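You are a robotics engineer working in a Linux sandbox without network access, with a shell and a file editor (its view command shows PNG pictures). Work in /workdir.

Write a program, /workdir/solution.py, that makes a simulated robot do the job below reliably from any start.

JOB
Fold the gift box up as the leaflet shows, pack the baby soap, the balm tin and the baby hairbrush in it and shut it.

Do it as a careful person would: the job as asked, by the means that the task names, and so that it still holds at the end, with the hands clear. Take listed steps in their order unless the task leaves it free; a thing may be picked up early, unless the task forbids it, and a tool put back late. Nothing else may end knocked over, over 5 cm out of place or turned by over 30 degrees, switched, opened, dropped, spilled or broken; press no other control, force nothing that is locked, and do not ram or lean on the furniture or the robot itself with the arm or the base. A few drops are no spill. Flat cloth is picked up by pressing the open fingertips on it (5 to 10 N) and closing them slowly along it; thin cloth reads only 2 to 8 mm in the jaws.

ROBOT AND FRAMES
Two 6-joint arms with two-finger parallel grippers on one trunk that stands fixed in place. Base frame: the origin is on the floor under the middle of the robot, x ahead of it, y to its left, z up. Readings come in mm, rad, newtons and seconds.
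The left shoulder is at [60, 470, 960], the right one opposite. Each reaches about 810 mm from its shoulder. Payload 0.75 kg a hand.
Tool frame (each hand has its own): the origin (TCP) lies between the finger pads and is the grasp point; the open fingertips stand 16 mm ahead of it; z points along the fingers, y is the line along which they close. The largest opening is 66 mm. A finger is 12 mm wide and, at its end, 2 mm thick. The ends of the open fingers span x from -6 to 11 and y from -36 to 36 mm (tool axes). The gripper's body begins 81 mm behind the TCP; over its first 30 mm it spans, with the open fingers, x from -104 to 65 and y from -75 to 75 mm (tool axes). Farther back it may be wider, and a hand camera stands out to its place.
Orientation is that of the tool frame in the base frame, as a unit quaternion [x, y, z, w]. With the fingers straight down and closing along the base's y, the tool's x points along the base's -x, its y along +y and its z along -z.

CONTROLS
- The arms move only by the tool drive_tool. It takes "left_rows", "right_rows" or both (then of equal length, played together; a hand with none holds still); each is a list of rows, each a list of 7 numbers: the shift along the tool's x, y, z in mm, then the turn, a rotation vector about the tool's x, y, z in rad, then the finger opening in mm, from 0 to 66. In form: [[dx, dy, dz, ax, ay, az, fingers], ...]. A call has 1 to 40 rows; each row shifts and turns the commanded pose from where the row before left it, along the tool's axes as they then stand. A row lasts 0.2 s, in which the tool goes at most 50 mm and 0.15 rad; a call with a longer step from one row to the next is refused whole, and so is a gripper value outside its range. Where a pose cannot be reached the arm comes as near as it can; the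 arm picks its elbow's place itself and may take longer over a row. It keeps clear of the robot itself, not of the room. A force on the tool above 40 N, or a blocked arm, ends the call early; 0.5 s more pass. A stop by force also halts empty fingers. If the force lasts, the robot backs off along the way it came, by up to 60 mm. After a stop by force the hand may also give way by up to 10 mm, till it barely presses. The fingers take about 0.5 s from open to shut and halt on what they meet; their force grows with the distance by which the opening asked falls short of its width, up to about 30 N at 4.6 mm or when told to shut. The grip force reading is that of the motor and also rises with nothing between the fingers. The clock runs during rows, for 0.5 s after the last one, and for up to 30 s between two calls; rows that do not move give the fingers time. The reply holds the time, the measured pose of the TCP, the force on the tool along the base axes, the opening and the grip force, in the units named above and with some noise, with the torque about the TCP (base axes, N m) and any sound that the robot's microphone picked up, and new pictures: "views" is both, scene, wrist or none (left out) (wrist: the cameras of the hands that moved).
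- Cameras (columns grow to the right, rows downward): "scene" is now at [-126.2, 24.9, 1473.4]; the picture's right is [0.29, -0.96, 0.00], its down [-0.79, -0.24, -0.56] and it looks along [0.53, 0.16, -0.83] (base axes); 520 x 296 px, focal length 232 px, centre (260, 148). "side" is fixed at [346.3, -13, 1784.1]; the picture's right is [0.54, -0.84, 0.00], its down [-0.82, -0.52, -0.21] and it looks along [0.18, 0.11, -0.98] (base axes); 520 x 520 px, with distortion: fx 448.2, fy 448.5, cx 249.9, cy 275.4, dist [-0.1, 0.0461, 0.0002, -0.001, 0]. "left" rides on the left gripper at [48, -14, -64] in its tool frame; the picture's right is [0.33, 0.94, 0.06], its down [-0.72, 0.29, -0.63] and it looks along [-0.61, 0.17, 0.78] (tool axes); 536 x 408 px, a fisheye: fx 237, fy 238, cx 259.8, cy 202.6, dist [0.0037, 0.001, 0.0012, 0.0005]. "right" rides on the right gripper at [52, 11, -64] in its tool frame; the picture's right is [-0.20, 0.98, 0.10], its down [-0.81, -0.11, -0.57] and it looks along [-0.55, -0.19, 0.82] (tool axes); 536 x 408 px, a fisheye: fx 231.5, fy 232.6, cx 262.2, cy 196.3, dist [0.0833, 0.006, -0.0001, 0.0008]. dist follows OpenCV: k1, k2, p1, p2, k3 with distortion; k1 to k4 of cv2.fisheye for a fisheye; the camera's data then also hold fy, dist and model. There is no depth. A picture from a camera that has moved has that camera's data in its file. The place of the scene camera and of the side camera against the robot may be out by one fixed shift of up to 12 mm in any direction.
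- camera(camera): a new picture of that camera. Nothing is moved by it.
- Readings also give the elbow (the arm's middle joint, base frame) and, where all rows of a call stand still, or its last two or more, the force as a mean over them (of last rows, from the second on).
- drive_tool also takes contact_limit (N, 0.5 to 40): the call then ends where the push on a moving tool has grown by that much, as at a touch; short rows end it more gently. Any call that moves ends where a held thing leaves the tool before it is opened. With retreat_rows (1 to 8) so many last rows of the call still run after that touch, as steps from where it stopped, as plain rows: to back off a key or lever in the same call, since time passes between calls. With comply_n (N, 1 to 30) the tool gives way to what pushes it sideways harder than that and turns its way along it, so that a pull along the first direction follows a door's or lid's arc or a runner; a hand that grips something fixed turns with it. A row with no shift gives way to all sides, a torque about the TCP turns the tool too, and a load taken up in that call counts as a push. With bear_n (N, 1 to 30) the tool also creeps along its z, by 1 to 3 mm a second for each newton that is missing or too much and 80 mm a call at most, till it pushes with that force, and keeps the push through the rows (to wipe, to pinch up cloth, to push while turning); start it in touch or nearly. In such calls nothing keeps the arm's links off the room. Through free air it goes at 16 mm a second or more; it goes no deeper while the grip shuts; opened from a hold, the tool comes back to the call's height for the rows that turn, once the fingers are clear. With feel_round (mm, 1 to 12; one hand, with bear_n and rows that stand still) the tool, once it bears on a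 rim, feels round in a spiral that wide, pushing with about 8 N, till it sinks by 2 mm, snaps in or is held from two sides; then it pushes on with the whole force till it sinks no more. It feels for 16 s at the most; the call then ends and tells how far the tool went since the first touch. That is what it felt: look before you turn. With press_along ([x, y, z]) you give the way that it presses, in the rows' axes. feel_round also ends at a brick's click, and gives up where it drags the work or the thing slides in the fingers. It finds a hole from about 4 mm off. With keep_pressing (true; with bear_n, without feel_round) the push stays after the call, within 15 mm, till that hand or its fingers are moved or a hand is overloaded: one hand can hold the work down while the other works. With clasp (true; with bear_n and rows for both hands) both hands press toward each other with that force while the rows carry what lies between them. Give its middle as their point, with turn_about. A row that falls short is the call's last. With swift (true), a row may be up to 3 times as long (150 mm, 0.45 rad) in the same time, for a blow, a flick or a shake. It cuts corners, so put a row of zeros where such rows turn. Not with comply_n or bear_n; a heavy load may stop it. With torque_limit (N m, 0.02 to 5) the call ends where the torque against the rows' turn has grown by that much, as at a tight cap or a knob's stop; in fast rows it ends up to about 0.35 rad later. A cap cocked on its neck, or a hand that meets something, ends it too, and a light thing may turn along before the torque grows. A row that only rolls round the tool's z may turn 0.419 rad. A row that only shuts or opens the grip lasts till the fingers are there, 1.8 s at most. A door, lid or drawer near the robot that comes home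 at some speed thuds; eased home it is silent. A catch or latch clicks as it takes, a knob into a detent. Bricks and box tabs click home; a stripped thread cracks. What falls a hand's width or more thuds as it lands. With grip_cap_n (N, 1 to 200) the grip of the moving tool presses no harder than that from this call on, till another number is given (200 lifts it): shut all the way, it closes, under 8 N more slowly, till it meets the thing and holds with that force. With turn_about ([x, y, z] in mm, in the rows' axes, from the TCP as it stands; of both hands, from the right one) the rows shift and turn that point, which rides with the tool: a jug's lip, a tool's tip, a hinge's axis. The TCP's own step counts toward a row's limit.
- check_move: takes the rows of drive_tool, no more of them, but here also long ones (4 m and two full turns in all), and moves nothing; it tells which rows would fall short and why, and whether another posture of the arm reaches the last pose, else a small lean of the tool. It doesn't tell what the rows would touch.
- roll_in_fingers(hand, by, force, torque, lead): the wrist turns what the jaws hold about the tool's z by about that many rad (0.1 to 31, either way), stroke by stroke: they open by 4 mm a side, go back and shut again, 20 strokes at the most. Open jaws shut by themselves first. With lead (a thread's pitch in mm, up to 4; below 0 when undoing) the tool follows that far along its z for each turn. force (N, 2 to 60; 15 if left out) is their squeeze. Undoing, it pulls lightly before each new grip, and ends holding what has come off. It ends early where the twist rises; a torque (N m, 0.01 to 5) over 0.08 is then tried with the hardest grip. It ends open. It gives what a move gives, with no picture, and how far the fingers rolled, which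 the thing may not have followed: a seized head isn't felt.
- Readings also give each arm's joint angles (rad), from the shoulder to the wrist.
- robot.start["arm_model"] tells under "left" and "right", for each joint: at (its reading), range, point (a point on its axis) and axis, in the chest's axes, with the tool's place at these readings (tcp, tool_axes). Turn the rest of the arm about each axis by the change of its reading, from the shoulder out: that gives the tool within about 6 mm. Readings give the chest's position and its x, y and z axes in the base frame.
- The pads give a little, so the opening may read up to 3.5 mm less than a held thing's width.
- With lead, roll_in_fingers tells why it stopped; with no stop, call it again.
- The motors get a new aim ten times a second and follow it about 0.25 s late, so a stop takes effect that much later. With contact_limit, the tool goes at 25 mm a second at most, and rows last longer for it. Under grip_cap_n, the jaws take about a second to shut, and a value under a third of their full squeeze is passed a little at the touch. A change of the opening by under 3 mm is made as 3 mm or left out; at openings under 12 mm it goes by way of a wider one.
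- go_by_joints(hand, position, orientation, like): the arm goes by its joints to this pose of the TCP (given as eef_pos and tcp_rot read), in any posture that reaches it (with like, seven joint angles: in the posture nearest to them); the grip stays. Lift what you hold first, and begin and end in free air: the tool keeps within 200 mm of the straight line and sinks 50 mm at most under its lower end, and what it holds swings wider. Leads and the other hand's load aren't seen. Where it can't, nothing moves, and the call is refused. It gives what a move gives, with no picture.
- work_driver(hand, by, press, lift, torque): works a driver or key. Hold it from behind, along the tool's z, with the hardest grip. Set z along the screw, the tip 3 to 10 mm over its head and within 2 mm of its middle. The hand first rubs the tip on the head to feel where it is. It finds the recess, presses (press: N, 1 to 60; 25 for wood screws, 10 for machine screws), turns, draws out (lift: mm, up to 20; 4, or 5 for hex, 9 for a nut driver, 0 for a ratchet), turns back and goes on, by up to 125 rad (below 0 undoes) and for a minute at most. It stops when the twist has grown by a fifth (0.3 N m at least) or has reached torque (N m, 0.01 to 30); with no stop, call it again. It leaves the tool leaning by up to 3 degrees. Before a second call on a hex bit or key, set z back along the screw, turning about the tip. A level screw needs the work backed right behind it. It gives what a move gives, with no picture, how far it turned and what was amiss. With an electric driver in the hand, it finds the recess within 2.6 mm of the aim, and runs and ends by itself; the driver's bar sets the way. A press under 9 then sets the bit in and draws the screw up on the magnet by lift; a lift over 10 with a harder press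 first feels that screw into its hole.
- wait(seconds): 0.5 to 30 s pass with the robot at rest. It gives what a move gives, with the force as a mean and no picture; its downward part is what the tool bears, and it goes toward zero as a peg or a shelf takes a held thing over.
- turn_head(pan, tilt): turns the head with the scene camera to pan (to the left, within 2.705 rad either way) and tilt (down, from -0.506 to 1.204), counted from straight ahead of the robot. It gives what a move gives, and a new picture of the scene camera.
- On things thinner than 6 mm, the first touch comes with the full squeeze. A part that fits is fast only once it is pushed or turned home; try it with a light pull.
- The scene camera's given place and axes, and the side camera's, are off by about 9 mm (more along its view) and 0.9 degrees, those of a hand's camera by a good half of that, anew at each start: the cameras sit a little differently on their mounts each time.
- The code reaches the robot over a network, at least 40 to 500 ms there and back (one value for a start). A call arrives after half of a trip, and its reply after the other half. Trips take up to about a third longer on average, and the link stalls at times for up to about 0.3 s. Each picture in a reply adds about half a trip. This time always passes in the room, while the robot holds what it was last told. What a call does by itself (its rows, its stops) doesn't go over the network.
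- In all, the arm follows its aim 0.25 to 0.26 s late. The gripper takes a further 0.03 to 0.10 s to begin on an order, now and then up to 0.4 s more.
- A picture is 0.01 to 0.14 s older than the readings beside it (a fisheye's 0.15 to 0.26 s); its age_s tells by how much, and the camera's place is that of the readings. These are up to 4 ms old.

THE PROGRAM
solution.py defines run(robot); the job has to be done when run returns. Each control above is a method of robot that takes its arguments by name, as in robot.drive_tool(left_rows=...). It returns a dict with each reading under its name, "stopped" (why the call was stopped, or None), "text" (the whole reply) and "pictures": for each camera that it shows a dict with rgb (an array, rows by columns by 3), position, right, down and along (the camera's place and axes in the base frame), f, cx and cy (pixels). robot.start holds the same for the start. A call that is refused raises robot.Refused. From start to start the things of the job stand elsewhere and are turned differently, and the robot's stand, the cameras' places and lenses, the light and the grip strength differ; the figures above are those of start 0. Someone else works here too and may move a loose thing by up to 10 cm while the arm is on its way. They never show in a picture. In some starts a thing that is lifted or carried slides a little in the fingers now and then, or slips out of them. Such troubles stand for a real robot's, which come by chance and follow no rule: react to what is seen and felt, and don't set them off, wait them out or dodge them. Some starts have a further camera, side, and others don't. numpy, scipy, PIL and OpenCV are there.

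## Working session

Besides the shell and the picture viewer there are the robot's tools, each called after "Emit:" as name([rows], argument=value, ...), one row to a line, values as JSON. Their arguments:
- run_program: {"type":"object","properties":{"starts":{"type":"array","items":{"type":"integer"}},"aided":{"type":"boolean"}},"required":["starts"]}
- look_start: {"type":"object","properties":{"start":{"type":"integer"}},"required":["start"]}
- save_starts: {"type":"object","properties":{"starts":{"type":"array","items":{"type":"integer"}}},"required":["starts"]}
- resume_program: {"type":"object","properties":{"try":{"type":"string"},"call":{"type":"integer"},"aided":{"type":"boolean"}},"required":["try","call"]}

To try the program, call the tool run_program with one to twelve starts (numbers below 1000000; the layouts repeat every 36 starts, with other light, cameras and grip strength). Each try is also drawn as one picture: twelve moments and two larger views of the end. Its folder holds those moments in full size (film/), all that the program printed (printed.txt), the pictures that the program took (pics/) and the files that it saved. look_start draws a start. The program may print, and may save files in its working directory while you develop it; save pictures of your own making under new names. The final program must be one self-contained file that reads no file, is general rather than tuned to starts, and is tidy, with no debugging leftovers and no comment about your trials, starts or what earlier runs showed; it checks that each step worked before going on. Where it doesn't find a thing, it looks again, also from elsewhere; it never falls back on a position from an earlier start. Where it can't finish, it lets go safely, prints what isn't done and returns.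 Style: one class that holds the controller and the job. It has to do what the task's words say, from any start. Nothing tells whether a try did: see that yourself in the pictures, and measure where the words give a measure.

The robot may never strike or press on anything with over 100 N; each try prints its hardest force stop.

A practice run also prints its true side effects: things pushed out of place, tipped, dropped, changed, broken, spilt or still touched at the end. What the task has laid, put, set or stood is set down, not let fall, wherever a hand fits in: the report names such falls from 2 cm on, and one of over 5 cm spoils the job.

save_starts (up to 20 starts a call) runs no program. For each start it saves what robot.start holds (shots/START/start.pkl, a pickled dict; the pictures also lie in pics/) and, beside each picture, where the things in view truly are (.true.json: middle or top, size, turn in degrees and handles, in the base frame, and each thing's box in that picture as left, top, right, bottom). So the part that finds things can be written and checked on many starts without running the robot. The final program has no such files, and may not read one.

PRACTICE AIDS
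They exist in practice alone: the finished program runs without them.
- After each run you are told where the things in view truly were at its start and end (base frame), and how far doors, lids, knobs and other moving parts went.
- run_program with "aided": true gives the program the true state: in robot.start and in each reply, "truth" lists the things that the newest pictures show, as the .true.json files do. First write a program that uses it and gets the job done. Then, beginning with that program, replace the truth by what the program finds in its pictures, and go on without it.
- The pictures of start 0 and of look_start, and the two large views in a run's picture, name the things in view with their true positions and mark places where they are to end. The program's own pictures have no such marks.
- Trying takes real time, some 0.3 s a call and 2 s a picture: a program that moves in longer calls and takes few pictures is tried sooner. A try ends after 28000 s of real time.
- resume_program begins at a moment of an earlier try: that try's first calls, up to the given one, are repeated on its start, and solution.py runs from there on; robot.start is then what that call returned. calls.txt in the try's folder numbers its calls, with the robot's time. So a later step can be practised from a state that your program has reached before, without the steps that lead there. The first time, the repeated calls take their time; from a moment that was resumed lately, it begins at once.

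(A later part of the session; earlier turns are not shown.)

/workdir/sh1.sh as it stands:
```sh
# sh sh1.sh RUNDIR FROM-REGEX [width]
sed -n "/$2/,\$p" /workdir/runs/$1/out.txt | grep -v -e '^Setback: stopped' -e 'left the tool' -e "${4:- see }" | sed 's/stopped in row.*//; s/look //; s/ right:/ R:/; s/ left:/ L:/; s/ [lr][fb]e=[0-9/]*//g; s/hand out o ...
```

```bash
cd /workdir && cat src/e_fold.py
```

```text
    # ---- Folding

    def hold_down(self, arm, hold, force):
        """Press shut fingers on something; tell by how much it lies higher than believed."""
        above, down = hold
        self.reach(arm, above)
        self.move({arm: [Way(down.tip + 7 * Z, down.rot)]})
        self.settle(arm, within=2.5)
        self.move({arm: [down._replace(push=-min(force, 9) * Z)]}, pace=4)
        higher = np.clip(self.miss(arm)[2], -3, 4) * Z
        self.move({arm: [shifted(down, higher)._replace(push=-force * Z)]})
        return higher

    def here(self, arm):
        tip, rot = self.fingertips(arm)
        return Way(self.in_box(tip), spin(Z, -self.pose[3]) @ rot, self.grip[arm])

    def withdraw(self, *arms, by=70.0):
        """Ease off where the hands are, then lift them."""
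        self.move({arm: [shifted(self.here(arm), lift * Z) for lift in (0, 10, by)] for arm in arms})
        if min(self.miss(arm)[2] for arm in arms) < -28:
            raise Setback("a finger is caught")

    def plan_bite(self, name, _):
        middle, out, width, places, _ = FLAT_FOLDS[name]
        stages, options = [(width - 62, -2, 66), (-35, BITE_TILT, 50), (-44, 25, 20)], []
        if self.tipped():
            stages.append((-35, RELEASE_TILT, 66))
        for place, sway, roll in product(places, (-36, -27, -15, 0, 15, 27, 36), (-90, 90)):
            jaws = Jaws(middle + place * np.cross(Z, out), out, pointing(bearing(-out), 0, sway, roll))
            ways = [astride(jaws, *at) for at in stages]
            if self.borne(jaws.crease + (width - 62) * out):
                options.append(((sway / 15) ** 2 + (place / 70) ** 2, [shifted(ways[0], 70 * Z), *ways], jaws))
        return self.choose(options, self.standing(but=[name]))

    def heel(self, arm, jaws):
        """How far out from the crease the inner finger stands."""
        here = self.here(arm)
        across = here.rot[:, 1] * np.sign(here.rot[:, 1] @ jaws.out)
        return (here.tip - self.opening(arm) / 2 * across - jaws.crease) @ jaws.out

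    def opening(self, arm):
        return self.reading[arm + "_grip_width"]

    def press_on(self, arm, force):
        """The push to ask for, so that a hand that presses down goes on with this force."""
        return (self.push[arm][2] - 0.6 * (force - self.reading[arm + "_force"][2])) * Z

    def pry(self, arm, jaws, width, harder):
        """Lift a flat panel's edge by friction. The jaws stop short of the panel's width, so that it cannot buckle."""
        for tilt, cap in ((-2.6, 9), (0.5, 11), (6, 13), (15, 14), (24, 14), (BITE_TILT, 13)):
            way = astride(jaws, self.heel(arm, jaws), tilt, self.opening(arm) - 3 * (tilt < 0))
            way = way._replace(grip=width - 1, push=self.press_on(arm, BITE_PRESS) - 3 * jaws.out)
            self.move({arm: [way] * (4 if tilt < 0 else 1)}, pace=0.7 if tilt > 1 else 1.5, grip_cap_n=cap + harder)
            if self.opening(arm) < width + 0.5:
                return

    def roll_over(self, arm, jaws, edge, angle, goal):
        """Take the edge of a panel that stands at an angle farther round, but not beyond a goal."""
        low = angle <= 30
        steps = [(1, 9), (10, 11), (22, 12), (BITE_TILT, 12)] if low else [(1, 9), (15, 16), (BITE_TILT, 20), (BITE_TILT, 20)]
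        if angle > 50:
            steps.append((min(BITE_TILT, 185 - goal), 20))
        for n, (tilt, cap) in enumerate(steps):
            heel, opening = self.heel(arm, jaws), self.opening(arm)
            if low and opening < edge + 0.5:
                return
            at_goal = -heel * np.sin(np.radians(goal)) / np.sin(np.radians(goal - BITE_TILT))
            least = max(opening - 13, 19, at_goal - 3, (edge + 1) * low)
            way = astride(jaws, heel, tilt, max(least, opening - np.interp(angle, (20, 45), (0 if n else 3, 13))))
            way = way._replace(grip=least, push=self.press_on(arm, BITE_PRESS + 1))
            self.move({arm: [way] * (1 if n else 4)}, pace=np.interp(angle, (5, 25), (1.2, 3)), grip_cap_n=cap)

    def bite(self, plan, name, tries):
        """With one finger pressing beside the crease, push a panel's edge with the other and roll it over."""
        (_, arm, (_, _, jaws)), fold = plan, FLAT_FOLDS[name]
        angle = self.angles[name] + (name == "inner wall") * self.angles["wall top"]
        edge, height = fold.width * np.cos(np.radians(angle)) + angle / 30, fold.width * np.sin(np.radians(angle))
        level = astride(jaws, max(edge - 62, -fold.width - 2), -2.6 if angle < 6 else 1, 66)
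        self.park(OTHER[arm])
        self.reach(arm, shifted(level, 70 * Z))
        self.move({arm: [shifted(level, (6 + height) * Z)]})
        self.settle(arm)
        if height > 3:
            self.move({arm: [shifted(level, 5 * Z)]}, pace=15)
        self.move({arm: [level, level._replace(push=-BITE_PRESS * Z)]}, pace=3)
        if angle < 6:
            self.pry(arm, jaws, fold.width, 1.5 * (tries % 4))
        else:
            self.roll_over(arm, jaws, edge, angle, fold.overbend)
        across = spin(Z, -self.pose[3]) @ self.fingertips(arm, self.aim[arm])[1][:, 1]
        heel, tilt = self.heel(arm, jaws), np.degrees(np.arctan(across[2] / (across @ jaws.out)))
        ways = [astride(jaws, heel, tilt, wider)._replace(push=-10 * Z) for wider in np.r_[self.opening(arm):66:5, 66]]
        if self.tipped():                                     # the least pull on the edge would rock the box
            ways.append(astride(jaws, heel, RELEASE_TILT, 66)._replace(push=-10 * Z))
        self.move({arm: [ways[0]._replace(grip=self.grip[arm]), *ways]})
        self.withdraw(arm)

    def plan_side(self, side, overbend):
        crease, out, options = PANELS[side].hinge, unit(PANELS[side].hinge), []
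        sweep = np.r_[self.angles[side] - 14, np.linspace(self.angles[side], 140, 7), np.linspace(140, overbend, 3)[1:]]
        for y, (rot, cost) in product((-35, 0, 35), zip(ANY_TURNS, ANY_COSTS)):
            if rot[:, 2] @ out < 0.4:
                ends, ways = np.vstack([finger_section(rot, Z, 15), finger_section(rot, Z, -5)]) * [1, 0, 1], []
                for angle, a in zip(sweep, np.radians(sweep)):
                    radial, ahead = np.cos(a) * out + np.sin(a) * Z, np.cos(a) * Z - np.sin(a) * out
                    corner = ends[(ends @ ahead).argmax()]    # the flank meets the wall's edge, or the tip its face
                    tip = crease + y * Y + (47 if corner[2] > 10 else 39) * radial - CARD / 2 * ahead - corner
                    ways.append(Way(tip, rot, 0.0, np.interp(angle, (138, 155), (6, 17)) * ahead * bool(ways)))
                ways = [shifted(ways[0], 13 * out + 50 * Z), shifted(ways[0], 13 * out), *ways[1:]]
                options.append((cost + abs(y) / 50 + max(0, -(ends @ out).min() - 10) / 2, ways[:2] + ways[4::3], ways))
        return self.pairs(options, [side], lambda arm: self.holds(arm, product(-out[0] * np.array([5, 40]), (-55, 0, 55))))[0]

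    def fold_side(self, plan, *_):
        """Sweep a half-raised side wall far over, while the other hand holds the floor down."""
        _, arm, (_, _, ways), hold = plan
        self.park(arm)
        self.hold_down(OTHER[arm], hold, 18)
        self.reach(arm, ways[0])
        self.settle(arm, within=2.5)
        self.move({arm: ways[1:2]}, pace=15)
        self.settle(arm, within=2.5, tries=2)
        self.move({arm: ways[2:-3]}, pace=7)
        self.track(arm, ways[-3:] + ways[-1:])
        self.move({arm: [way._replace(push=ZERO) for way in ways[-3:-8:-1]]}, pace=8)
        self.withdraw(arm, by=55)
        self.withdraw(OTHER[arm])

    def plan_ear(self, name, overbend):
        side = PANELS[name].parent
        (up, inward), out = self.side_axes(side), unit(PANELS[name].hinge)
        crease, options = PANELS[side].hinge + PANELS[name].hinge + 29 * up, []
        sweep = np.radians(np.linspace(self.angles[name] - 18, overbend, 10))
        for rot, cost in zip(ANY_TURNS, ANY_COSTS):
            ends = np.vstack([finger_section(rot, up, 18), finger_section(rot, up, -5)])
            ways = []
            for a in sweep:
                radial, ahead = np.cos(a) * out + np.sin(a) * inward, np.cos(a) * inward - np.sin(a) * out
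                tip = crease + (38 - ends.mean(0) @ radial) * radial - ((ends @ ahead).max() + CARD / 2) * ahead
                ways.append(Way(tip, rot, 0.0, 1.4 * ahead * bool(ways)))
            ways = [Way(ways[0].tip + 50 * Z, rot), *ways]
            options.append((cost, ways[:2] + ways[4::3], ways))
        return self.pairs(options, [name], lambda arm: self.holds(arm, [(0, -out[1] * y) for y in (25, 40, 52)], side), side)[0]

    def fold_ear(self, plan, *_):
        """Sweep an ear far round, while the other hand holds the floor down and props the side wall."""
        _, arm, (_, _, ways), hold = plan
        self.park(arm)
        self.hold_down(OTHER[arm], hold, 10)
        self.reach(arm, ways[0])
        self.settle(arm, within=2.5)
        self.move({arm: ways[1:2]}, pace=15)
        self.move({arm: ways[2:-1]}, pace=7)
        self.track(arm, ways[-1:] * 2, pace=7)
        self.move({arm: [way._replace(push=ZERO) for way in ways[-2:-7:-1]]}, pace=12)
        self.withdraw(arm, by=55)
        self.withdraw(OTHER[arm])

    def plan_press(self, spots, moving):
        """A hand that comes down with shut fingers across an edge that runs along x, at one of these spots."""
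        options = [(cost + 4 * rank, [Way(spot + (overhang(rot) + height) * Z, rot) for height in (45, 0)], None)
                   for rank, spot in enumerate(spots) for rot, cost in zip(ANY_TURNS, ANY_COSTS)
                   if abs(rot[1, 0]) > 0.85 and abs(rot[2, 0]) < 0.1 and self.borne(spot)]
        return self.choose(options, self.standing(but=moving))

    def plan_true(self, side):
        frames, spots = panel_frames(np.zeros(4), self.angles), []
        for ear in EARS[side][::-1]:
            rot, shift = frames[ear]
            edge = shift + rot @ (133.6 * unit(PANELS[side].hinge) + 120 * unit(PANELS[ear].hinge))
            spots.append(np.r_[edge[:2], 45.5])
        return self.plan_press(spots, [side])

    def true_side(self, plan, _):
        """Set a side wall upright by pressing one of its ears down to the floor."""
        _, arm, (_, (above, down), _) = plan
        self.park(OTHER[arm])
        self.reach(arm, above)
        self.move({arm: [shifted(down, 13 * Z)]})
        self.settle(arm)
        self.move({arm: [down._replace(push=-2 * Z)]}, pace=3)
        self.withdraw(arm)

    def plan_front(self, path):
        """A hand that takes its leading fingertip along a path round the front crease, and one that holds the box."""
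        options = []
        for x, sway, roll in product((-35, 0, 35), (-32, -16, 0, 16, 32), (-90, 90)):
            ways = []
            for y, z, lean, grip, *push in path:
                rot = turn(X, lean) @ pointing(90, 0, sway, roll)
                tip = PANELS["front wall"].hinge + [x, y, z + overhang(rot)] - grip / 2 * turn(X, lean) @ Y
                ways.append(Way(tip, rot, grip, np.r_[0, push]))
            ways = [shifted(ways[0], 60 * Z), *ways]
            options.append(((sway / 22) ** 2 + (x / 50) ** 2, ways[-1::-2], ways))
        spots = list(product((-45, -25, 0, 25, 45), (10, 35, 55)))
        return self.pairs(options, FRONT, lambda arm: [h for h in self.holds(arm, spots) if h[1][0].rot[2, 2] < -0.78])[0]

    def begin_front(self, plan, force):
        _, arm, (_, _, ways), hold = plan
        self.park(arm)
        self.hold_down(OTHER[arm], hold, force)
        self.reach(arm, ways[0])
        self.move({arm: ways[1:2]})
        self.settle(arm, within=2)
        return arm, ways[2:]

    def front_edge(self):
        rot, shift = panel_frames(np.zeros(4), self.angles)["inner wall"]
        return (shift + rot @ [0, -195, 0] - PANELS["front wall"].hinge)[1:]

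    def plan_rise(self):
        y, z = self.front_edge()
        below = min(z - 1.5, 12)
        path = [(y - 14, z - below, 28, 0, 0, 0), (y - 1, z - below, 28, 0, 4, 0)]
        for a in np.radians(np.arange(bearing([-y, z]) + 14, 108, 12)):
            path.append((-94 * np.cos(a) - 1, 94 * np.sin(a) - below, 28, 0, np.interp(a, (0.4, 1), (4.5, 2)), 0))
        return self.plan_front(path)

    def raise_front(self, plan):
        """Take the inner wall's edge on a fingertip round the front crease."""
        arm, ways = self.begin_front(plan, 16)
        for way in ways:
            self.track(arm, [way])
        self.move({arm: [shifted(way, 15 * Z)._replace(push=ZERO) for way in ways[-2:-5:-1]]})
        self.withdraw(arm, by=40)
        self.withdraw(OTHER[arm])

    def plan_roll(self, tries):
        """The wall's top crease folds only under a push close to it: the closer, the more the inner wall is bent."""
        low = np.interp(self.angles["wall top"] + self.angles["inner wall"], (15, 35, 70), (1, 5, 6)) + tries
        arc, height = np.radians(np.linspace(self.angles["front wall"] + 8, 86, 4)), 66 - low
        path = [(min(self.front_edge()[0], -40) - 16, height * np.sin(arc[0]), 30, 44, 0, 0)]
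        path += [(-height * np.cos(a), height * np.sin(a), 30, 44, 2, 0) for a in arc]
        path += [(y - n * low / 3, z - low, lean, grip, ahead + low / 2, down)
                 for n, (y, z, lean, grip, ahead, down) in enumerate(TUCK_PATH[:3])]
        return self.plan_front(path + TUCK_PATH[3:])

    def roll_front(self, plan, _):
        """One finger takes the inner wall over the ears and down, while the other backs the front wall."""
        arm, ways = self.begin_front(plan, 17)
        for way in ways:
            self.track(arm, [way])
            self.check_free(arm)
        for grip in (19, 13, 7, 0):
            way = shifted(ways[-1], (max(grip + 4, 9) - ways[-1].grip) / 2 * Y)
            self.move({arm: [way._replace(grip=grip, push=ZERO)] * 3})
        base = self.here(arm)
        self.move({arm: [base._replace(push=-9 * Y)] * 2})
        for grip in (13, 17, 21, 25):
            way = shifted(base, -(grip - 8.4) / 2 * Y)._replace(grip=grip, push=-9 * Y)
            self.move({arm: [way] * 3})
        for force in range(8, -7, -1):
            self.move({arm: [way._replace(push=-force * Y)] * 8})
        self.move({arm: [self.here(arm)._replace(grip=66.0)] * 4}, grip_cap_n=FIRM)
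        self.withdraw(arm)
        self.withdraw(OTHER[arm])

    def plan_crest(self, x):
        return self.plan_press([np.array([x, -86, WALL + CARD])], FRONT)

    def press_crest(self, plan, _):
        """Press the rolled wall's crest, so that its tabs go into their slots."""
        _, arm, (_, (above, down), _) = plan
        self.park(OTHER[arm])
        self.hold_down(arm, (above, down), 5)
        for force in (5, 12, 19, 26, 31):
            self.move({arm: [down._replace(push=-force * Z)]})
        self.withdraw(arm)

    # ---- The lid

    def plan_tip(self):
        sweep, options = np.r_[np.linspace(self.angles["floor"] + self.angles["back wall"], 93, 12), np.linspace(84, 38, 7)], []
        forces = np.r_[np.full(13, 10), 9, 8, 7, 6, 5, 3]
        frames = [panel_frames(np.zeros(4), {"floor": angle})["floor"] for angle in sweep]
        for lean, sway, roll in product((25, 38, 50), range(-36, 37, 12), (90, -90, 180)):
            ways = []
            for angle, force, (axes, shift) in zip(sweep, forces, frames):
                rot = turn(X, np.interp(angle, (0, 90), (33, lean))) @ pointing(90, 0, sway, roll)
                tip = shift + axes @ [0, -93.1 - abs(axes[:, 1] @ rot[:, :2]) @ [4.85, 1.56], 17]
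                ways.append(Way(tip, rot, 0.0, axes @ [0, force, force / 10]))
            start, end = (Way(ways[k].tip - by * frames[k][0][:, 1], ways[k].rot) for k, by in ((0, 9), (-1, 15)))
            ways = [shifted(start, [0, -20, 60]), start, *ways, end]
            options.append(((sway / 25) ** 2 + abs(lean - 38) / 15 + (roll == 180), ways[:2] + ways[4::3], ways))
        holds = {}
        for arm in ARMS:                                      # the way in has to be free before the tray is tipped
            ways_in = [(cost, [shifted(down, -by * down.rot[:, 2]) for by in (65, 45)], down)
                       for cost, (_, down), _ in self.holds(arm, [(0, 128)])]
            holds[arm] = [(cost, [ways[0], down], None) for _, (cost, ways, down), _ in self.rate(arm, ways_in, self.standing())]
        angles, self.angles = self.angles, self.angles | {"floor": 90, "back wall": 0}
        try:
            return self.pairs(options, ["floor"], holds.get)[0]
        finally:
            self.angles = angles

    def tip_tray(self, plan):
        """Fold the back crease by tipping the tray onto its held back wall, and work the crease until it has set.

        The tray then stays half up, so that the lid still lies flat for its wings and flap to be folded.
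        """
        arm, ways = self.begin_front(plan, 18)
        up, down = ways[:12], ways[12:-1]
        self.move({arm: [ways[0]._replace(push=ZERO), ways[0]]}, pace=4)
        for part in (up[1:3], up[3:7], up[7:], down):
            self.move({arm: part}, pace=8)
            self.check_free(arm)
        for part in [down[::-1] + up[-1:], down] * 11:
            self.move({arm: part}, pace=13)
            self.check_free(arm)
        self.move({arm: ways[-1:]}, pace=2)
        self.withdraw(arm, by=40)
        self.withdraw(OTHER[arm])

    def plan_wing(self, name):
        axes, shift = panel_frames(np.zeros(4), self.angles)["lid"]
        out, options = unit(PANELS[name].hinge), []
        for y, lean, sway, roll in product((207, 240), range(0, 46, 9), (13, 19), (0, 180)):
            rot = turn(X, lean) @ pointing(90, 0, -sway * out[0], roll)
            grasp = Way(shift + axes @ (77 * out + [0, y, 22]), rot, 36.0)
            options.append((20 * (1 + rot[:, 2] @ axes[:, 2]), [shifted(grasp, -55 * rot[:, 2]), grasp], None))
        return self.choose(options, self.standing(but=[name]))

    def bend_wing(self, plan, _):
        """Pinch a wing with slanted fingers, so that it comes to rest leaning in and will pass the side wall."""
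        _, arm, (_, (above, grasp), _) = plan
        self.park(OTHER[arm])
        self.reach(arm, above)
        self.settle(arm, within=2.5)
        self.move({arm: [grasp]}, pace=15)
        self.shut_on(arm, grasp, 12)
        self.move({arm: [grasp] * 3 + [above]}, pace=15, grip_cap_n=FIRM)

    def behind_lid(self, rot, back, lid):
        """The way that has shut fingers against the lid's far edge or its outer face."""
        axes, shift = panel_frames(np.zeros(4), {"back wall": back, "lid": lid})["lid"]
        edge, inward = shift + axes @ [0, 315.9, 0], axes[:, 2]
        tip = edge - np.interp(back + lid, (110, 142, 157, 160), (25, 120, 120, 114)) * axes[:, 1]
        if back + lid < 90:
            below = min(25, edge[2] - overhang(rot) - 2)
            tip = edge - below * Z - finger_section(rot, Z, below)[:, 1].min() * Y
        depth = ((tip - edge + finger_section(rot, Z, -9)) @ inward).max() + CARD / 2
        return Way(tip - max(depth, 0) * inward, rot, 0.0, 1.2 * inward)

    def tucks(self, arm):
        """Options for taking the flap's edge on a finger in over the front wall's crest."""
        rot, shift = panel_frames(np.zeros(4), {**self.angles, "back wall": 90, "lid": 70})["flap"]
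        edge, options = shift + rot @ (356 * Y), []
        for sway, (roll, lean) in product((-30, -15, 0, 15, 30), ((180, 22), (90, 27), (-90, 27))):
            rot = turn(X, lean) @ pointing(90, 0, sway, roll)
            face = finger_section(rot, Z, 14)[:, 1].max()
            start, end = edge - [0, face + 9, 14], np.array([0, -77 - face, WALL + 5 + overhang(rot)])
            ways = [Way(start + [0, -45, 25], rot), Way(end, rot, 0.0, 4 * Y), Way(start, rot), Way(start + 9 * Y, rot, 0.0, 2 * Y)]
            options.append(((sway / 22) ** 2 + (abs(roll) == 90), ways, None))
        return options

    def plan_shut(self):
        back, lid = self.angles["back wall"], self.angles["lid"]
        swings, options = np.r_[np.linspace(back + lid, 126, 8), 134, 142, 150, 157, 160, 174, 181], []
        backs = np.interp(swings, (back + lid, 90 + min(91, 2 * lid)), (back, 90))    # a lid folded before gives way at once
        for sway, roll in product((-30, -15, 0, 15, 30), (90, -90)):
            ways = []
            for swing, back in zip(swings, backs):
                tilt = turn(X, -np.interp(swing, (60, 120), (38, 28)))
                way = self.behind_lid(tilt @ pointing(-90, 0, sway, roll), back, swing - back)
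                ways.append(shifted(way, 33 * tilt @ Y)._replace(grip=66.0))
            start = shifted(ways[0], 45 * Y)._replace(push=ZERO)
            ways = [shifted(start, 90 * Z), start, *ways]
            options.append(((sway / 22) ** 2, ways[:2] + ways[2::2], ways))
        return self.pairs(options, ["back wall"], self.tucks)[0]

    def shut_lid(self, plan):
        """One hand swings the lid over; the other holds the box, and then guides the flap in."""
        _, arm, (_, _, ways), (ready, tucked, *approach) = plan
        other = OTHER[arm]
        self.park(arm)
        crest = Way(np.array([0, -88, WALL + CARD / 2 + overhang(ready.rot)]), ready.rot)
        self.hold_down(other, (shifted(crest, 60 * Z), crest), 14)
        self.move({other: [crest._replace(push=3 * Y - 14 * Z)]})
        self.reach(arm, ways[0])
        self.move({arm: ways[1:2]})
        self.move({arm: ways[2:-7]}, pace=10)
        self.withdraw(other, by=25)
        self.move({other: [ready]})
        for way in ways[-7:-2] + ways[-3:-2]:                 # the rear finger comes down behind the back wall
            self.track(arm, [way], pace=10)
            self.check_free(arm)
        self.move({other: approach[:1]})
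        self.settle(other, within=2)
        self.move({other: [approach[1], tucked]}, pace=4)
        self.move({arm: [ways[-2]._replace(push=-10 * Z)]}, pace=3)
        self.move({other: [Way(tucked.tip + [0, -20, 8], tucked.rot), ready]})
        self.move({arm: [ways[-1]._replace(push=-16 * Z)]}, pace=3)
        self.move({arm: [shifted(self.here(arm), [0, 10, 10])]})
        self.withdraw(arm)
```

View /workdir/runs/107_start221/film.png

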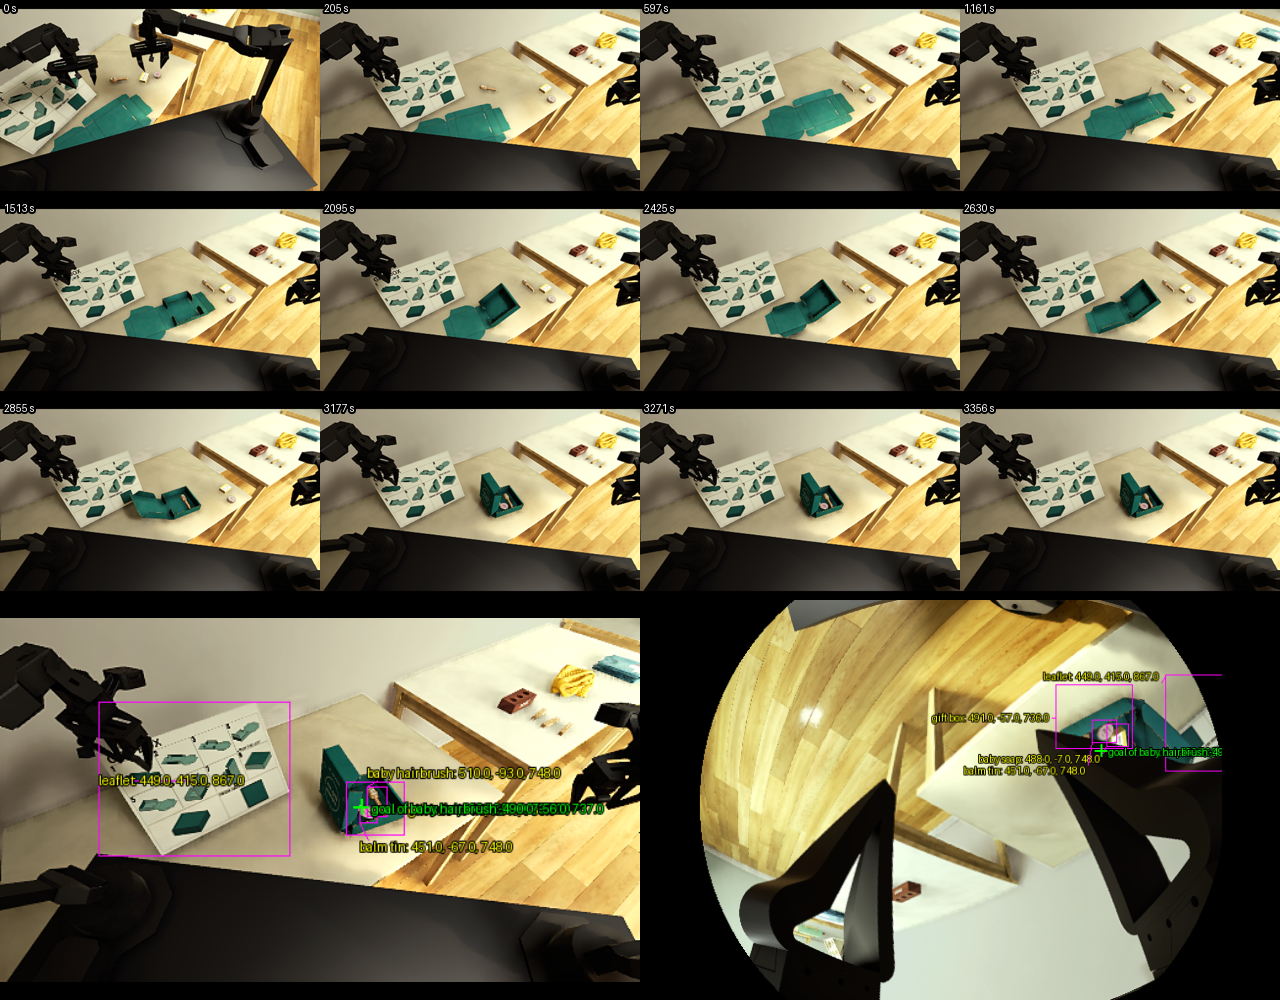

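```bash
cd /workdir && sh sh1.sh 107_start221 'set the tray down' 170 | tail -60; cat tmp/bx.py
```

```text
1018 set the tray down 1 R: 1027 d(5,13,0,1) floor=-0 fw=89 flap=65/32
1043 laid brush 494,-81,31
1043 pack the brush 1 R: 1052 flap=64/32
1071 laid brush 502,-75,31
1071 pack the brush 1 R: 1080 flap=62/32
1099 laid soap 471,9,212
1099 pack the soap 1 R: 1108 flap=60/32
1126 laid tin 441,-56,272
1126 pack the tin 1 R: 1135 flap=55/32
1163 shut the lid 3 L: 1176 d(11,-13,-0,-2) rs=92/89 bw=47/50 lid=47/44 rw=97 flap=59/65
1188 shut the lid 14 L: Setback: the card jams
1205 d(3,-5,0,0) rs=93/89 bw=50 lid=44 lw=96/92 rw=99/94 flap=86/65
1205 shut the lid 0 L: Setback: out of reach
1219 rs=93/89 bw=51 lid=43 lw=96/92 rw=100/94 flap=88/65
1219 shut the lid 0 L: Setback: out of reach
1233 rs=93/89 bw=51 lid=43 lw=95/92 rw=99/94 flap=88/65
1233 shut the lid 0 L: Setback: out of reach
1247 rs=92/89 bw=52 lid=42 lw=95/92 rw=99/94 flap=87/65
Giving up: could not shut the lid. Not done: shut the lid.
end 1248 cpu 340
# python tmp/bx.py RUN LOOKCALL a b : both tips and forces in the box frame
exec(open('/workdir/tmp/h.py').read())
L,j=load(sys.argv[1]);c,a,b=map(int,sys.argv[2:5]);at(L,j,c)
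print(I(j.pose*[1,1,1,57.3]),*[f"{short(k)}={j.angles[k]:.0f}/{v:.0f}" for k,v in truth_at(L,c).items() if k in('back wall','lid','flap','left wing','right wing')])
for i in range(a,b+1):
    r=L[i]['r']
    if 'left_force' in r: j.reading=r;R=spin(Z,j.pose[3]);print(i,*[f"{a[0]}({I(j.tip_in_box(a))}) F({I(np.array(r[a+'_force'])@R)})" for a in ARMS if not abs(j.joints(a)-PARKED).max()<.1])
```

```bash
cd /workdir && cat src/c_ctrl.py
```

```text
class GiftBoxJob:
    """The controller of the two arms, and the job."""

    def __init__(self, robot):
        self.robot, self.reading = robot, robot.start
        self.offsets = {arm: np.zeros(6) for arm in ARMS}     # true joint angles less the read ones
        self.shift = {arm: np.zeros(3) for arm in ARMS}       # true place of the arm less the stated one
        self.lag = {arm: LAG.copy() for arm in ARMS}
        self.lag_doubt = {arm: np.diag(LAG_SPREAD ** 2) for arm in ARMS}
        self.grip = {arm: float(np.clip(self.reading[arm + "_grip_width"], 0, 66)) for arm in ARMS}
        self.aim, self.push, self.trim, self.sense, self.command = {}, {}, {}, {}, {}
        for arm in ARMS:
            self.take_over(arm)
        self.lens, self.bracket, self.blind = {}, {}, {}
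        self.mount = {name: np.zeros(6) for name in (*ARMS, "scene")}     # how each camera is off its stated pose
        self.pose = np.array([0, 0, PLATE_TOP - 95, 0])       # the box: x, y, z and yaw in rad, until it is seen
        self.margin = 50.0                                    # kept from everything until the arms are calibrated
        self.shyness = 0.0                                    # kept from the robot itself, more after it has balked
        self.angles = {name: 0.0 for name in PANELS}
        self.tries = Counter()
        self.clicks = 0                                       # of tabs, since the front wall was last seen open
        self.things, self.packed, self.carrying = {}, set(), None
        self.leaflet, self.table = np.zeros((0, 3)), None

    # ---- Where the arms are

    def joints(self, arm):
        return np.delete(np.array(self.reading[arm + "_joint angles"], float), 2)

    def take_over(self, arm):
        """Go on from where the arm is measured to be."""
        self.aim[arm], self.push[arm] = self.joints(arm), ZERO
        self.trim[arm], self.sense[arm] = np.zeros(6), np.zeros(6)
        self.forget_lag(arm, np.r_[:6, 18:24])
        self.command[arm] = forward(arm, self.aim[arm] + self.lead(arm))[:2]

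    def forget_lag(self, arm, terms):
        doubt = self.lag_doubt[arm]
        self.lag[arm][terms] = doubt[terms] = doubt[:, terms] = 0
        doubt[terms, terms] = LAG_SPREAD[terms] ** 2

    def lead(self, arm):
        return lag_terms(arm, self.aim[arm], self.sense[arm]) @ self.lag[arm]

    def learn_lag(self, arm):
        """A Kalman step on how far the joints, at rest in free air, are from their aim."""
        terms, doubt = lag_terms(arm, self.aim[arm], self.sense[arm]), self.lag_doubt[arm]
        noise = 0.001 + LAG[12:18] * (1 - abs(self.sense[arm]))
        gain = doubt @ terms.T @ np.linalg.inv(terms @ doubt @ terms.T + np.diag(noise ** 2))
        self.lag[arm] += gain @ (self.aim[arm] + self.trim[arm] - self.joints(arm))
        self.lag_doubt[arm] = doubt - gain @ terms @ doubt

    def fingertips(self, arm, q=None):
        """The true place of the fingertips and the true tool axes, now or at read joint angles q."""
        tcp, rot, _, _ = forward(arm, (self.joints(arm) if q is None else q) + self.offsets[arm])
        return tcp + rot @ TIP + self.shift[arm], rot

    def solve(self, arm, tip, rot):
        return inverse(arm, tip - rot @ TIP - self.shift[arm], rot) - self.offsets[arm]

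    def in_room(self, way):
        rot = spin(Z, self.pose[3])
        return Way(self.pose[:3] + rot @ way.tip, rot @ way.rot, way.grip, rot @ way.push)

    def in_box(self, point):
        return (point - self.pose[:3]) @ spin(Z, self.pose[3])

    def tip_in_box(self, arm):
        return self.in_box(self.fingertips(arm)[0])

    # ---- Driving the soft joints

    def drive(self, steps, **options):
        """Play steps (joint angles, opening, push, trim), leading each joint by its load and its friction."""
        first, count = 0, max(len(s) for s in steps.values()) + 2     # the last rows stand still
        while first < count:
            rows = {arm + "_rows": [self.row(arm, *s[min(i, len(s) - 1)]) for i in range(first, min(count, first + 40))]
                    for arm, s in steps.items()}
            self.reading = self.robot.drive_tool(**rows, **options)
            stop, short = self.reading["stopped"] or "", "out of reach" in self.reading["text"]
            self.clicks += sum(heard.count("click") for heard in re.findall(r"heard:.*", self.reading["text"]))
            self.shyness = min(self.shyness + 6 * short, 18)
            if stop:                                          # a stop relaxes both arms
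                steps = {arm: steps.get(arm, [self.step(arm)]) for arm in ARMS}
            for arm in steps if stop or short else ():
                self.take_over(arm)
            if short or stop and (self.carrying or "left the tool" not in stop):
                raise Setback(stop or "a pose was out of reach")
            first = min(first + int(row[1]), count - 2) if (row := re.search(r"row (\d+)", stop)) else first + 40

    def step(self, arm):
        return self.aim[arm], self.grip[arm], self.push[arm], self.trim[arm]

    def row(self, arm, q, grip, push, trim):
        tcp, rot, places, axes = forward(arm, q)
        load = np.cross(axes, tcp + rot @ TIP - places) @ push / STIFFNESS
        stuck = self.sense[arm] * (push[2] > -8)              # under a firm press, friction lasts only as long as motion
        self.sense[arm] = np.clip(stuck + (q - self.aim[arm]) / 0.0015, -1, 1)
        if push[2] < -8:
            self.sense[arm][1:3] = np.maximum(self.sense[arm][1:3], 0)
        self.aim[arm], self.grip[arm], self.push[arm], self.trim[arm] = q, grip, push, trim
        tcp, rot, _, _ = forward(arm, q + load + trim + self.lead(arm))
        place, axes = self.command[arm]
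        step, twist = (tcp - place) @ axes, rotvec(axes.T @ rot)
        step, twist = step / max(1, np.linalg.norm(step) / 49.5), twist / max(1, np.linalg.norm(twist) / 0.149)
        self.command[arm] = place + axes @ step, axes @ Rotation.from_rotvec(twist).as_matrix()
        return [*map(float, step), *map(float, twist), float(np.clip(grip, 0, 66))]

    def move(self, ways, pace=25.0, keep_trim=False, **options):
        """Take one hand, or both in step, in straight lines through ways given in the box frame."""
        last = {arm: Way(*self.fingertips(arm, self.aim[arm]), push=self.push[arm]) for arm in ways}
        steps = {arm: [] for arm in ways}
        for goals in zip(*ways.values()):
            goals = dict(zip(ways, map(self.in_room, goals)))
            twists = {arm: rotvec(last[arm].rot.T @ way.rot) for arm, way in goals.items()}
            count = int(np.ceil(max(max(np.linalg.norm(way.tip - last[arm].tip) / pace, np.linalg.norm(twists[arm]) / 0.08,
                                        np.linalg.norm(way.push - last[arm].push) / 4, 1) for arm, way in goals.items())))
            for (arm, way), t in product(goals.items(), np.arange(1, count + 1) / count):
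                tip, rot, _, push = last[arm]
                q = self.solve(arm, tip + t * (way.tip - tip), rot @ Rotation.from_rotvec(t * twists[arm]).as_matrix())
                steps[arm].append((q, way.grip, push + t * (way.push - push)))
            last = goals
        for arm, path in steps.items():
            fade = np.linspace(1, float(keep_trim), len(path) + 1)[1:]
            steps[arm] = [(*step, share * self.trim[arm]) for step, share in zip(path, fade)]
        self.drive(steps, **options)

    def miss(self, arm):
        """From where the fingertips are meant to be to where they are, along the box's axes."""
        return (self.fingertips(arm)[0] - self.fingertips(arm, self.aim[arm])[0]) @ spin(Z, self.pose[3])

    def settle(self, arm, within=1.2, tries=3):
        """In free air: learn how the joints lag, and make up for it."""
        for left in range(tries, -1, -1):
            self.learn_lag(arm)
            if not left or np.linalg.norm(self.miss(arm)) < within:
                return
            lag = self.aim[arm] - self.joints(arm)
            self.sense[arm] = np.where(abs(lag) > 0.001, np.sign(lag), self.sense[arm])
            self.drive({arm: [self.step(arm)]})

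    def track(self, arm, ways, pace=5.0):
        """Follow ways against a load that is not known well, trimming the joints by their lag after each."""
        for way in ways:
            self.move({arm: [way]}, pace, keep_trim=True)
            self.trim[arm] = np.clip(self.trim[arm] + 0.7 * (self.aim[arm] - self.joints(arm)), -0.05, 0.05)

    def check_free(self, arm):
        if np.linalg.norm(self.reading[arm + "_force"]) > 23:
            raise Setback("the card jams")

    # ---- Choosing postures and routes

    def clearance(self, arm, q, grip, panels, touching=True):
        """Room between each ball of an arm and the table, the robot's plate, the leaflet, loose things and these panels."""
        balls = arm_balls(arm, q + self.offsets[arm], grip) + self.shift[arm]
        as_robot_sees = arm_balls(arm, q) - [self.shyness, 0, self.shyness + 12]      # open, and pressing down
        room = np.minimum(plate_distance(balls), plate_distance(as_robot_sees))
        clutter = np.vstack([self.leaflet] + [outline_of(thing) for thing in self.things.values()])
        room = np.minimum(room, cKDTree(clutter).query(balls, distance_upper_bound=90 + self.margin)[0])
        frames = panel_frames(self.pose, self.angles)
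        table = balls[..., 2] - self.pose[2] - RADII
        card = card_distance(balls, {name: frames[name] for name in panels}) - RADII
        if touching:
            table[..., :FINGER_BALLS] += 30
            card[..., :FINGER_BALLS] = 3 * card[..., :FINGER_BALLS] + 6
        return np.minimum(room - RADII, np.minimum(table, card)) - self.margin

    def standing(self, but=()):
        """The panels that are off the table, but for these and what hangs on them."""
        frames, names, skipped = panel_frames(self.pose, self.angles), [], set(but)
        for name, panel in PANELS.items():
            if panel.parent in skipped:
                skipped.add(name)
            if name not in skipped and frames[name][0][2, 2] < 0.99:
                names.append(name)
        return names

    def rate(self, arm, options, panels):
        """(cost, option, joint angles) for those options (own cost, ways, details) that an arm can do, best first."""
        if not options:
            return []
        rot = spin(Z, self.pose[3])
        tips = np.array([[way.tip for way in option[1]] for option in options]) @ rot.T + self.pose[:3]
        q = self.solve(arm, tips, rot @ np.array([[way.rot for way in option[1]] for option in options]))
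        spare = np.minimum(q - JOINT_LOW, JOINT_HIGH - q).min((1, 2))
        able = np.flatnonzero((spare > 0) & (abs(np.diff(q, axis=1)).max((1, 2), initial=0) < 2))
        if not len(able):
            return []
        room = self.clearance(arm, q[able], [[way.grip for way in options[i][1]] for i in able], panels).min((1, 2))
        costs = np.array([options[i][0] for i in able]) + crowding(room) + 40 * np.maximum(0.15 - spare[able], 0)
        return [(costs[i], options[able[i]], q[able[i]]) for i in np.argsort(costs) if np.isfinite(costs[i])]

    def choose(self, options, panels=(), arms=ARMS):
        """The best (cost, arm, option) for a step that one hand does alone."""
        best = [(cost, arm, option) for arm in arms for cost, option, _ in self.rate(arm, options, panels)[:1]]
        if not best:
            raise Setback("out of reach")
        return min(best, key=lambda b: b[0])

    def side_axes(self, side):
        """The way up a side wall that is propped from within, and the way in from its face."""
        rot = turn(PANELS[side].axis, min(self.angles[side], 85))
        return rot @ unit(PANELS[side].hinge), rot @ Z

    def borne(self, spot):
        """Whether the table is under a spot of the box, so that it can be pressed."""
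        return self.on_table(self.pose[:3] + spin(Z, self.pose[3]) @ spot) > 8

    def holds(self, arm, spots, propped=None):
        """Options for pressing shut fingers on one of these spots, moved over to prop a side wall if one is named."""
        options = []
        ends = np.transpose([unit(PANELS[ear].hinge) * (self.angles[ear] > 50) for ear in EARS.get(propped, ())])
        for spot in spots:
            heading = bearing(np.r_[spot, 0] - self.in_box(SHOULDER[arm]))
            rots = turn(Z, heading) @ HOLD_TURNS
            for rot, cost in zip(rots, HOLD_COSTS):
                tip, inward = np.array([*spot, CARD / 2 + overhang(rot)]), ZERO
                if propped:
                    up, inward = self.side_axes(propped)
                    section = tip + finger_section(rot, up, WALL - tip[2]) - PANELS[propped].hinge
                    corner = section[(section @ inward).argmin()]
                    tip[0] -= (corner @ inward - CARD / 2) / inward[0]
                    if abs(tip[0]) > 78 or abs(corner[1]) > 78 or (section @ ends).max() > 80:
                        continue
                options.append((cost, [Way(tip + 70 * Z + 18 * inward, rot), Way(tip, rot)], None))
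        return [option for option in options if self.borne(option[1][1].tip)]

    def pairs(self, options, moving, helps, propped=None, count=1):
        """The best (cost, working arm, its option, the other's ways) for a step that needs both hands."""
        found = []
        for arm in ARMS:
            works = self.rate(arm, options, self.standing(but=moving))
            holds = works and self.rate(OTHER[arm], helps(OTHER[arm]), [name for name in self.standing() if name != propped])
            if not holds:
                continue
            hold_costs = np.array([hold[0] for hold in holds])
            hold_balls = arm_balls(OTHER[arm], np.array([hold[2][1] for hold in holds])).reshape(-1, 3)
            for cost, option, q in works[:30]:
                if len(found) == count and cost + hold_costs[0] >= found[-1][0]:
                    break
                gaps = (cdist(hold_balls, arm_balls(arm, q).reshape(-1, 3)) - np.tile(RADII, len(q))).min(1)
                total = cost + hold_costs + crowding(1.5 * (gaps.reshape(-1, len(RADII)) - RADII).min(1) - 9 - self.shyness)
                if np.isfinite(total.min()):
                    found = sorted(found + [(total.min(), arm, option, holds[total.argmin()][1][1])], key=lambda f: f[0])[:count]
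        if not found:
            raise Setback("out of reach")
        return found

    def route(self, arm, stops):
        path, last = [], self.aim[arm]
        for q in stops:
            tcp, rot, _, _ = forward(arm, np.linspace(last, q, 11))
            fastest = max(np.linalg.norm(np.diff(tcp, axis=0), axis=1).max() / 40,
                          np.linalg.norm(rotvec(np.swapaxes(rot[:-1], 1, 2) @ rot[1:]), axis=1).max() / 0.135)
            path += list(np.linspace(last, q, int(max(10 * fastest, abs(q - last).max() / 0.2)) + 2)[1:])
            last = q

    def travel(self, arm, goal, grip=None):
        """Go through free air to joint angles, over the top or by the parking place where the direct way is tight."""
        grip = self.grip[arm] if grip is None else grip
        other = arm_balls(OTHER[arm], self.joints(OTHER[arm]))

        def raised(q, by):
            return q - [0, by, 0, 0, 0, 0]

        def room(path):
            grips = np.full(len(path), max(grip, self.grip[arm]))
            apart = (np.linalg.norm(arm_balls(arm, path)[:, :, None] - other, axis=-1) - RADII).min(-1) - RADII
            return np.minimum(self.clearance(arm, path, grips, self.standing(), touching=False), apart).min(1)

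        routes = [[goal]] + [[raised(self.aim[arm], by), *via, raised(goal, by), goal]
                             for via in ([], [PARKED]) for by in (0.15, 0.3, 0.5)] + [[PARKED, goal]]
        paths = [self.route(arm, stops) for stops in routes]
        enough = min(18 if self.carrying else 35, room(np.array([self.aim[arm], goal])).min() - 3)
        path = max(paths, key=lambda p: min(room(p).min(), enough) - 0.01 * len(p))
        self.drive({arm: [(q, grip, ZERO, np.zeros(6)) for q in path]}, grip_cap_n=GENTLE if self.carrying else FIRM)

    def reach(self, arm, way):
        way = self.in_room(way)
        self.forget_lag(arm, np.r_[18:24])
        self.travel(arm, self.solve(arm, way.tip, way.rot), way.grip)
        self.settle(arm, within=6)

    def parked(self, arm):
        return abs(self.aim[arm] - PARKED).max() < 0.05

    def park(self, arm):
        if not self.parked(arm):
            self.travel(arm, PARKED)

    def park_both(self):
        for arm in sorted(ARMS, key=lambda arm: -self.fingertips(arm)[0][2]):
            self.park(arm)
```

```bash
cd /workdir && export OMP_NUM_THREADS=1 && cat tmp/h.py && python tmp/bx.py 107_start221 1135 1140 1165 && python tmp/bx.py 107_start221 1176 1180 1192; grep -n 'click' runs/107_start221/out.txt | tail -3
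```

```text
import pickle,glob,sys
exec(open('/workdir/solution.py').read().replace("_out=open('out.txt','w')","_out=sys.stdout"))
from PIL import Image
def load(run):
    L=pickle.load(open(glob.glob(f'/workdir/runs/{run}*')[0]+'/log.pkl','rb'))
    class R: start=L[0]['r'];Refused=Exception
    return L,Aided(R)
def at(L,j,call):
    e=[e for e in L if e.get('call')==call and 'state' in e][-1];j.restore(e);return e
def views_of(L,j,call):
    e=[e for e in L[:call+1] if 'views' in e][-1]
    return e,[j.without_hand(View(n,p,q,np.zeros(6),*find_features(p))) for n,p,q in e['views']]
def overlay(j,V,name='/workdir/tmp/v.png',k=1.5):
    ims=[]
    for v in V:
        im=cv2.resize(v.picture['rgb'],None,fx=k,fy=k,interpolation=cv2.INTER_CUBIC)
        P=edge_points(edge_ends(j.pose,j.angles)).reshape(-1,3)
        for p in j.pixels(v,P): cv2.circle(im,tuple(np.int32(np.clip((p+.5)*k,-5,3000)).tolist()),0,(255,0,0))
        ims.append(im)
    H=max(i.shape[0] for i in ims)
    Image.fromarray(np.hstack([np.pad(i,((0,H-i.shape[0]),(0,0),(0,0))) for i in ims])).save(name)
def steps_of(run):
    d=glob.glob(f'/workdir/runs/{run}*')[0];t=open(d+'/out.txt').read()
    return [(int(m[1]),m[2],int(m[3]),m[4]) for m in re.finditer(r'(?m)^(\d+) ([a-z ]+) (\d+) (left|right): ',t)]
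def truth_at(L,call,back=10):
    T={}
    for e in L[call-back:call+1]: T.update({tname(t['name']):t['now'] for t in e['r'].get('truth') or [] if 'now' in t})
    return T
479,-42,735,32 bw=35/37 lw=95/95 flap=55/32 rw=94/96 lid=1/-1
1140 r(2,-89,61) F(0,0,2)
1141 r(1,-89,59) F(-1,0,1)
1142 r(-2,-89,51) F(-3,-0,9)
1143 r(-2,-89,51) F(-4,-0,14)
1144 r(-1,-87,51) F(-0,-3,12)
1145 l(-1,343,172) F(1,-1,0) r(-1,-88,51) F(-1,-3,14)
1146 l(-0,342,86) F(1,-1,1) r(-1,-88,51) F(-0,-4,12)
1147 l(1,60,126) F(-1,3,2) r(-1,-88,51) F(-0,-3,13)
1148 l(1,60,126) F(-1,3,1) r(-1,-88,51) F(-1,-2,13)
1149 l(1,60,126) F(-1,2,1) r(-3,-89,74) F(-0,0,-2)
1150 l(1,60,126) F(1,2,1) r(-1,-162,94) F(-4,1,1)
1151 l(-1,66,97) F(0,-0,3) r(-1,-162,94) F(-4,1,-1)
1152 l(0,78,72) F(1,-1,3) r(-1,-162,94) F(-5,1,0)
1153 l(0,75,63) F(-1,5,2) r(-1,-162,94) F(-4,1,0)
1154 l(0,70,58) F(-2,4,2) r(-1,-162,94) F(-4,1,0)
1155 l(2,65,57) F(-2,5,2) r(-1,-162,94) F(-5,1,0)
1156 l(2,64,58) F(-1,5,2) r(-1,-162,94) F(-4,0,1)
1157 l(2,64,58) F(-1,4,2) r(-1,-118,69) F(1,-1,1)
1158 l(3,63,62) F(-1,9,9) r(-2,-76,53) F(-1,-4,-1)
1159 l(4,57,59) F(-1,9,16) r(-2,-81,51) F(-1,-7,-3)
1160 l(3,60,49) F(1,1,9) r(-0,-162,95) F(1,-0,-2)
1161 l(4,56,49) F(-1,7,21) r(-1,-162,95) F(-0,0,-1)
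1162 l(4,65,63) F(1,-4,-1) r(-1,-162,95) F(-1,0,-1)
1163 l(5,64,136) F(0,-1,-1) r(-1,-162,95) F(-1,0,-2)
1164 r(-1,-162,95) F(0,-0,-2)
1165
490,-55,735,29 flap=59/65 rw=97/96 lid=47/44 lw=96/95 bw=47/50
1180 r(-2,-89,50) F(-4,-2,15)
1181 r(-2,-88,50) F(1,-5,13)
1182 l(-3,190,257) F(-0,3,-0) r(-2,-88,50) F(-0,-4,13)
1183 l(-0,189,170) F(-1,-0,2) r(-2,-88,50) F(1,-2,13)
1184 l(3,86,120) F(1,3,3) r(-2,-87,50) F(1,-4,12)
1185 l(3,86,119) F(0,2,2) r(-1,-88,75) F(1,-0,-2)
1186 l(3,86,119) F(0,2,3) r(-0,-163,92) F(-2,0,1)
1187 l(3,82,109) F(-0,2,12) r(-0,-163,92) F(-4,0,0)
1188 l(3,84,97) F(-1,7,25) r(-0,-163,92) F(-3,1,1)
1189 l(4,84,102) F(-0,-2,-2) r(-0,-163,92) F(-3,1,0)
1190 l(4,84,102) F(-0,-2,-1) r(0,-162,91) F(0,0,1)
1191 l(6,84,176) F(-0,-1,-2) r(0,-162,91) F(-1,-1,0)
1192 l(6,84,176) F(1,-0,-2) r(-0,-163,162) F(1,1,-1)
38:   ! 715 heard: click, click
```

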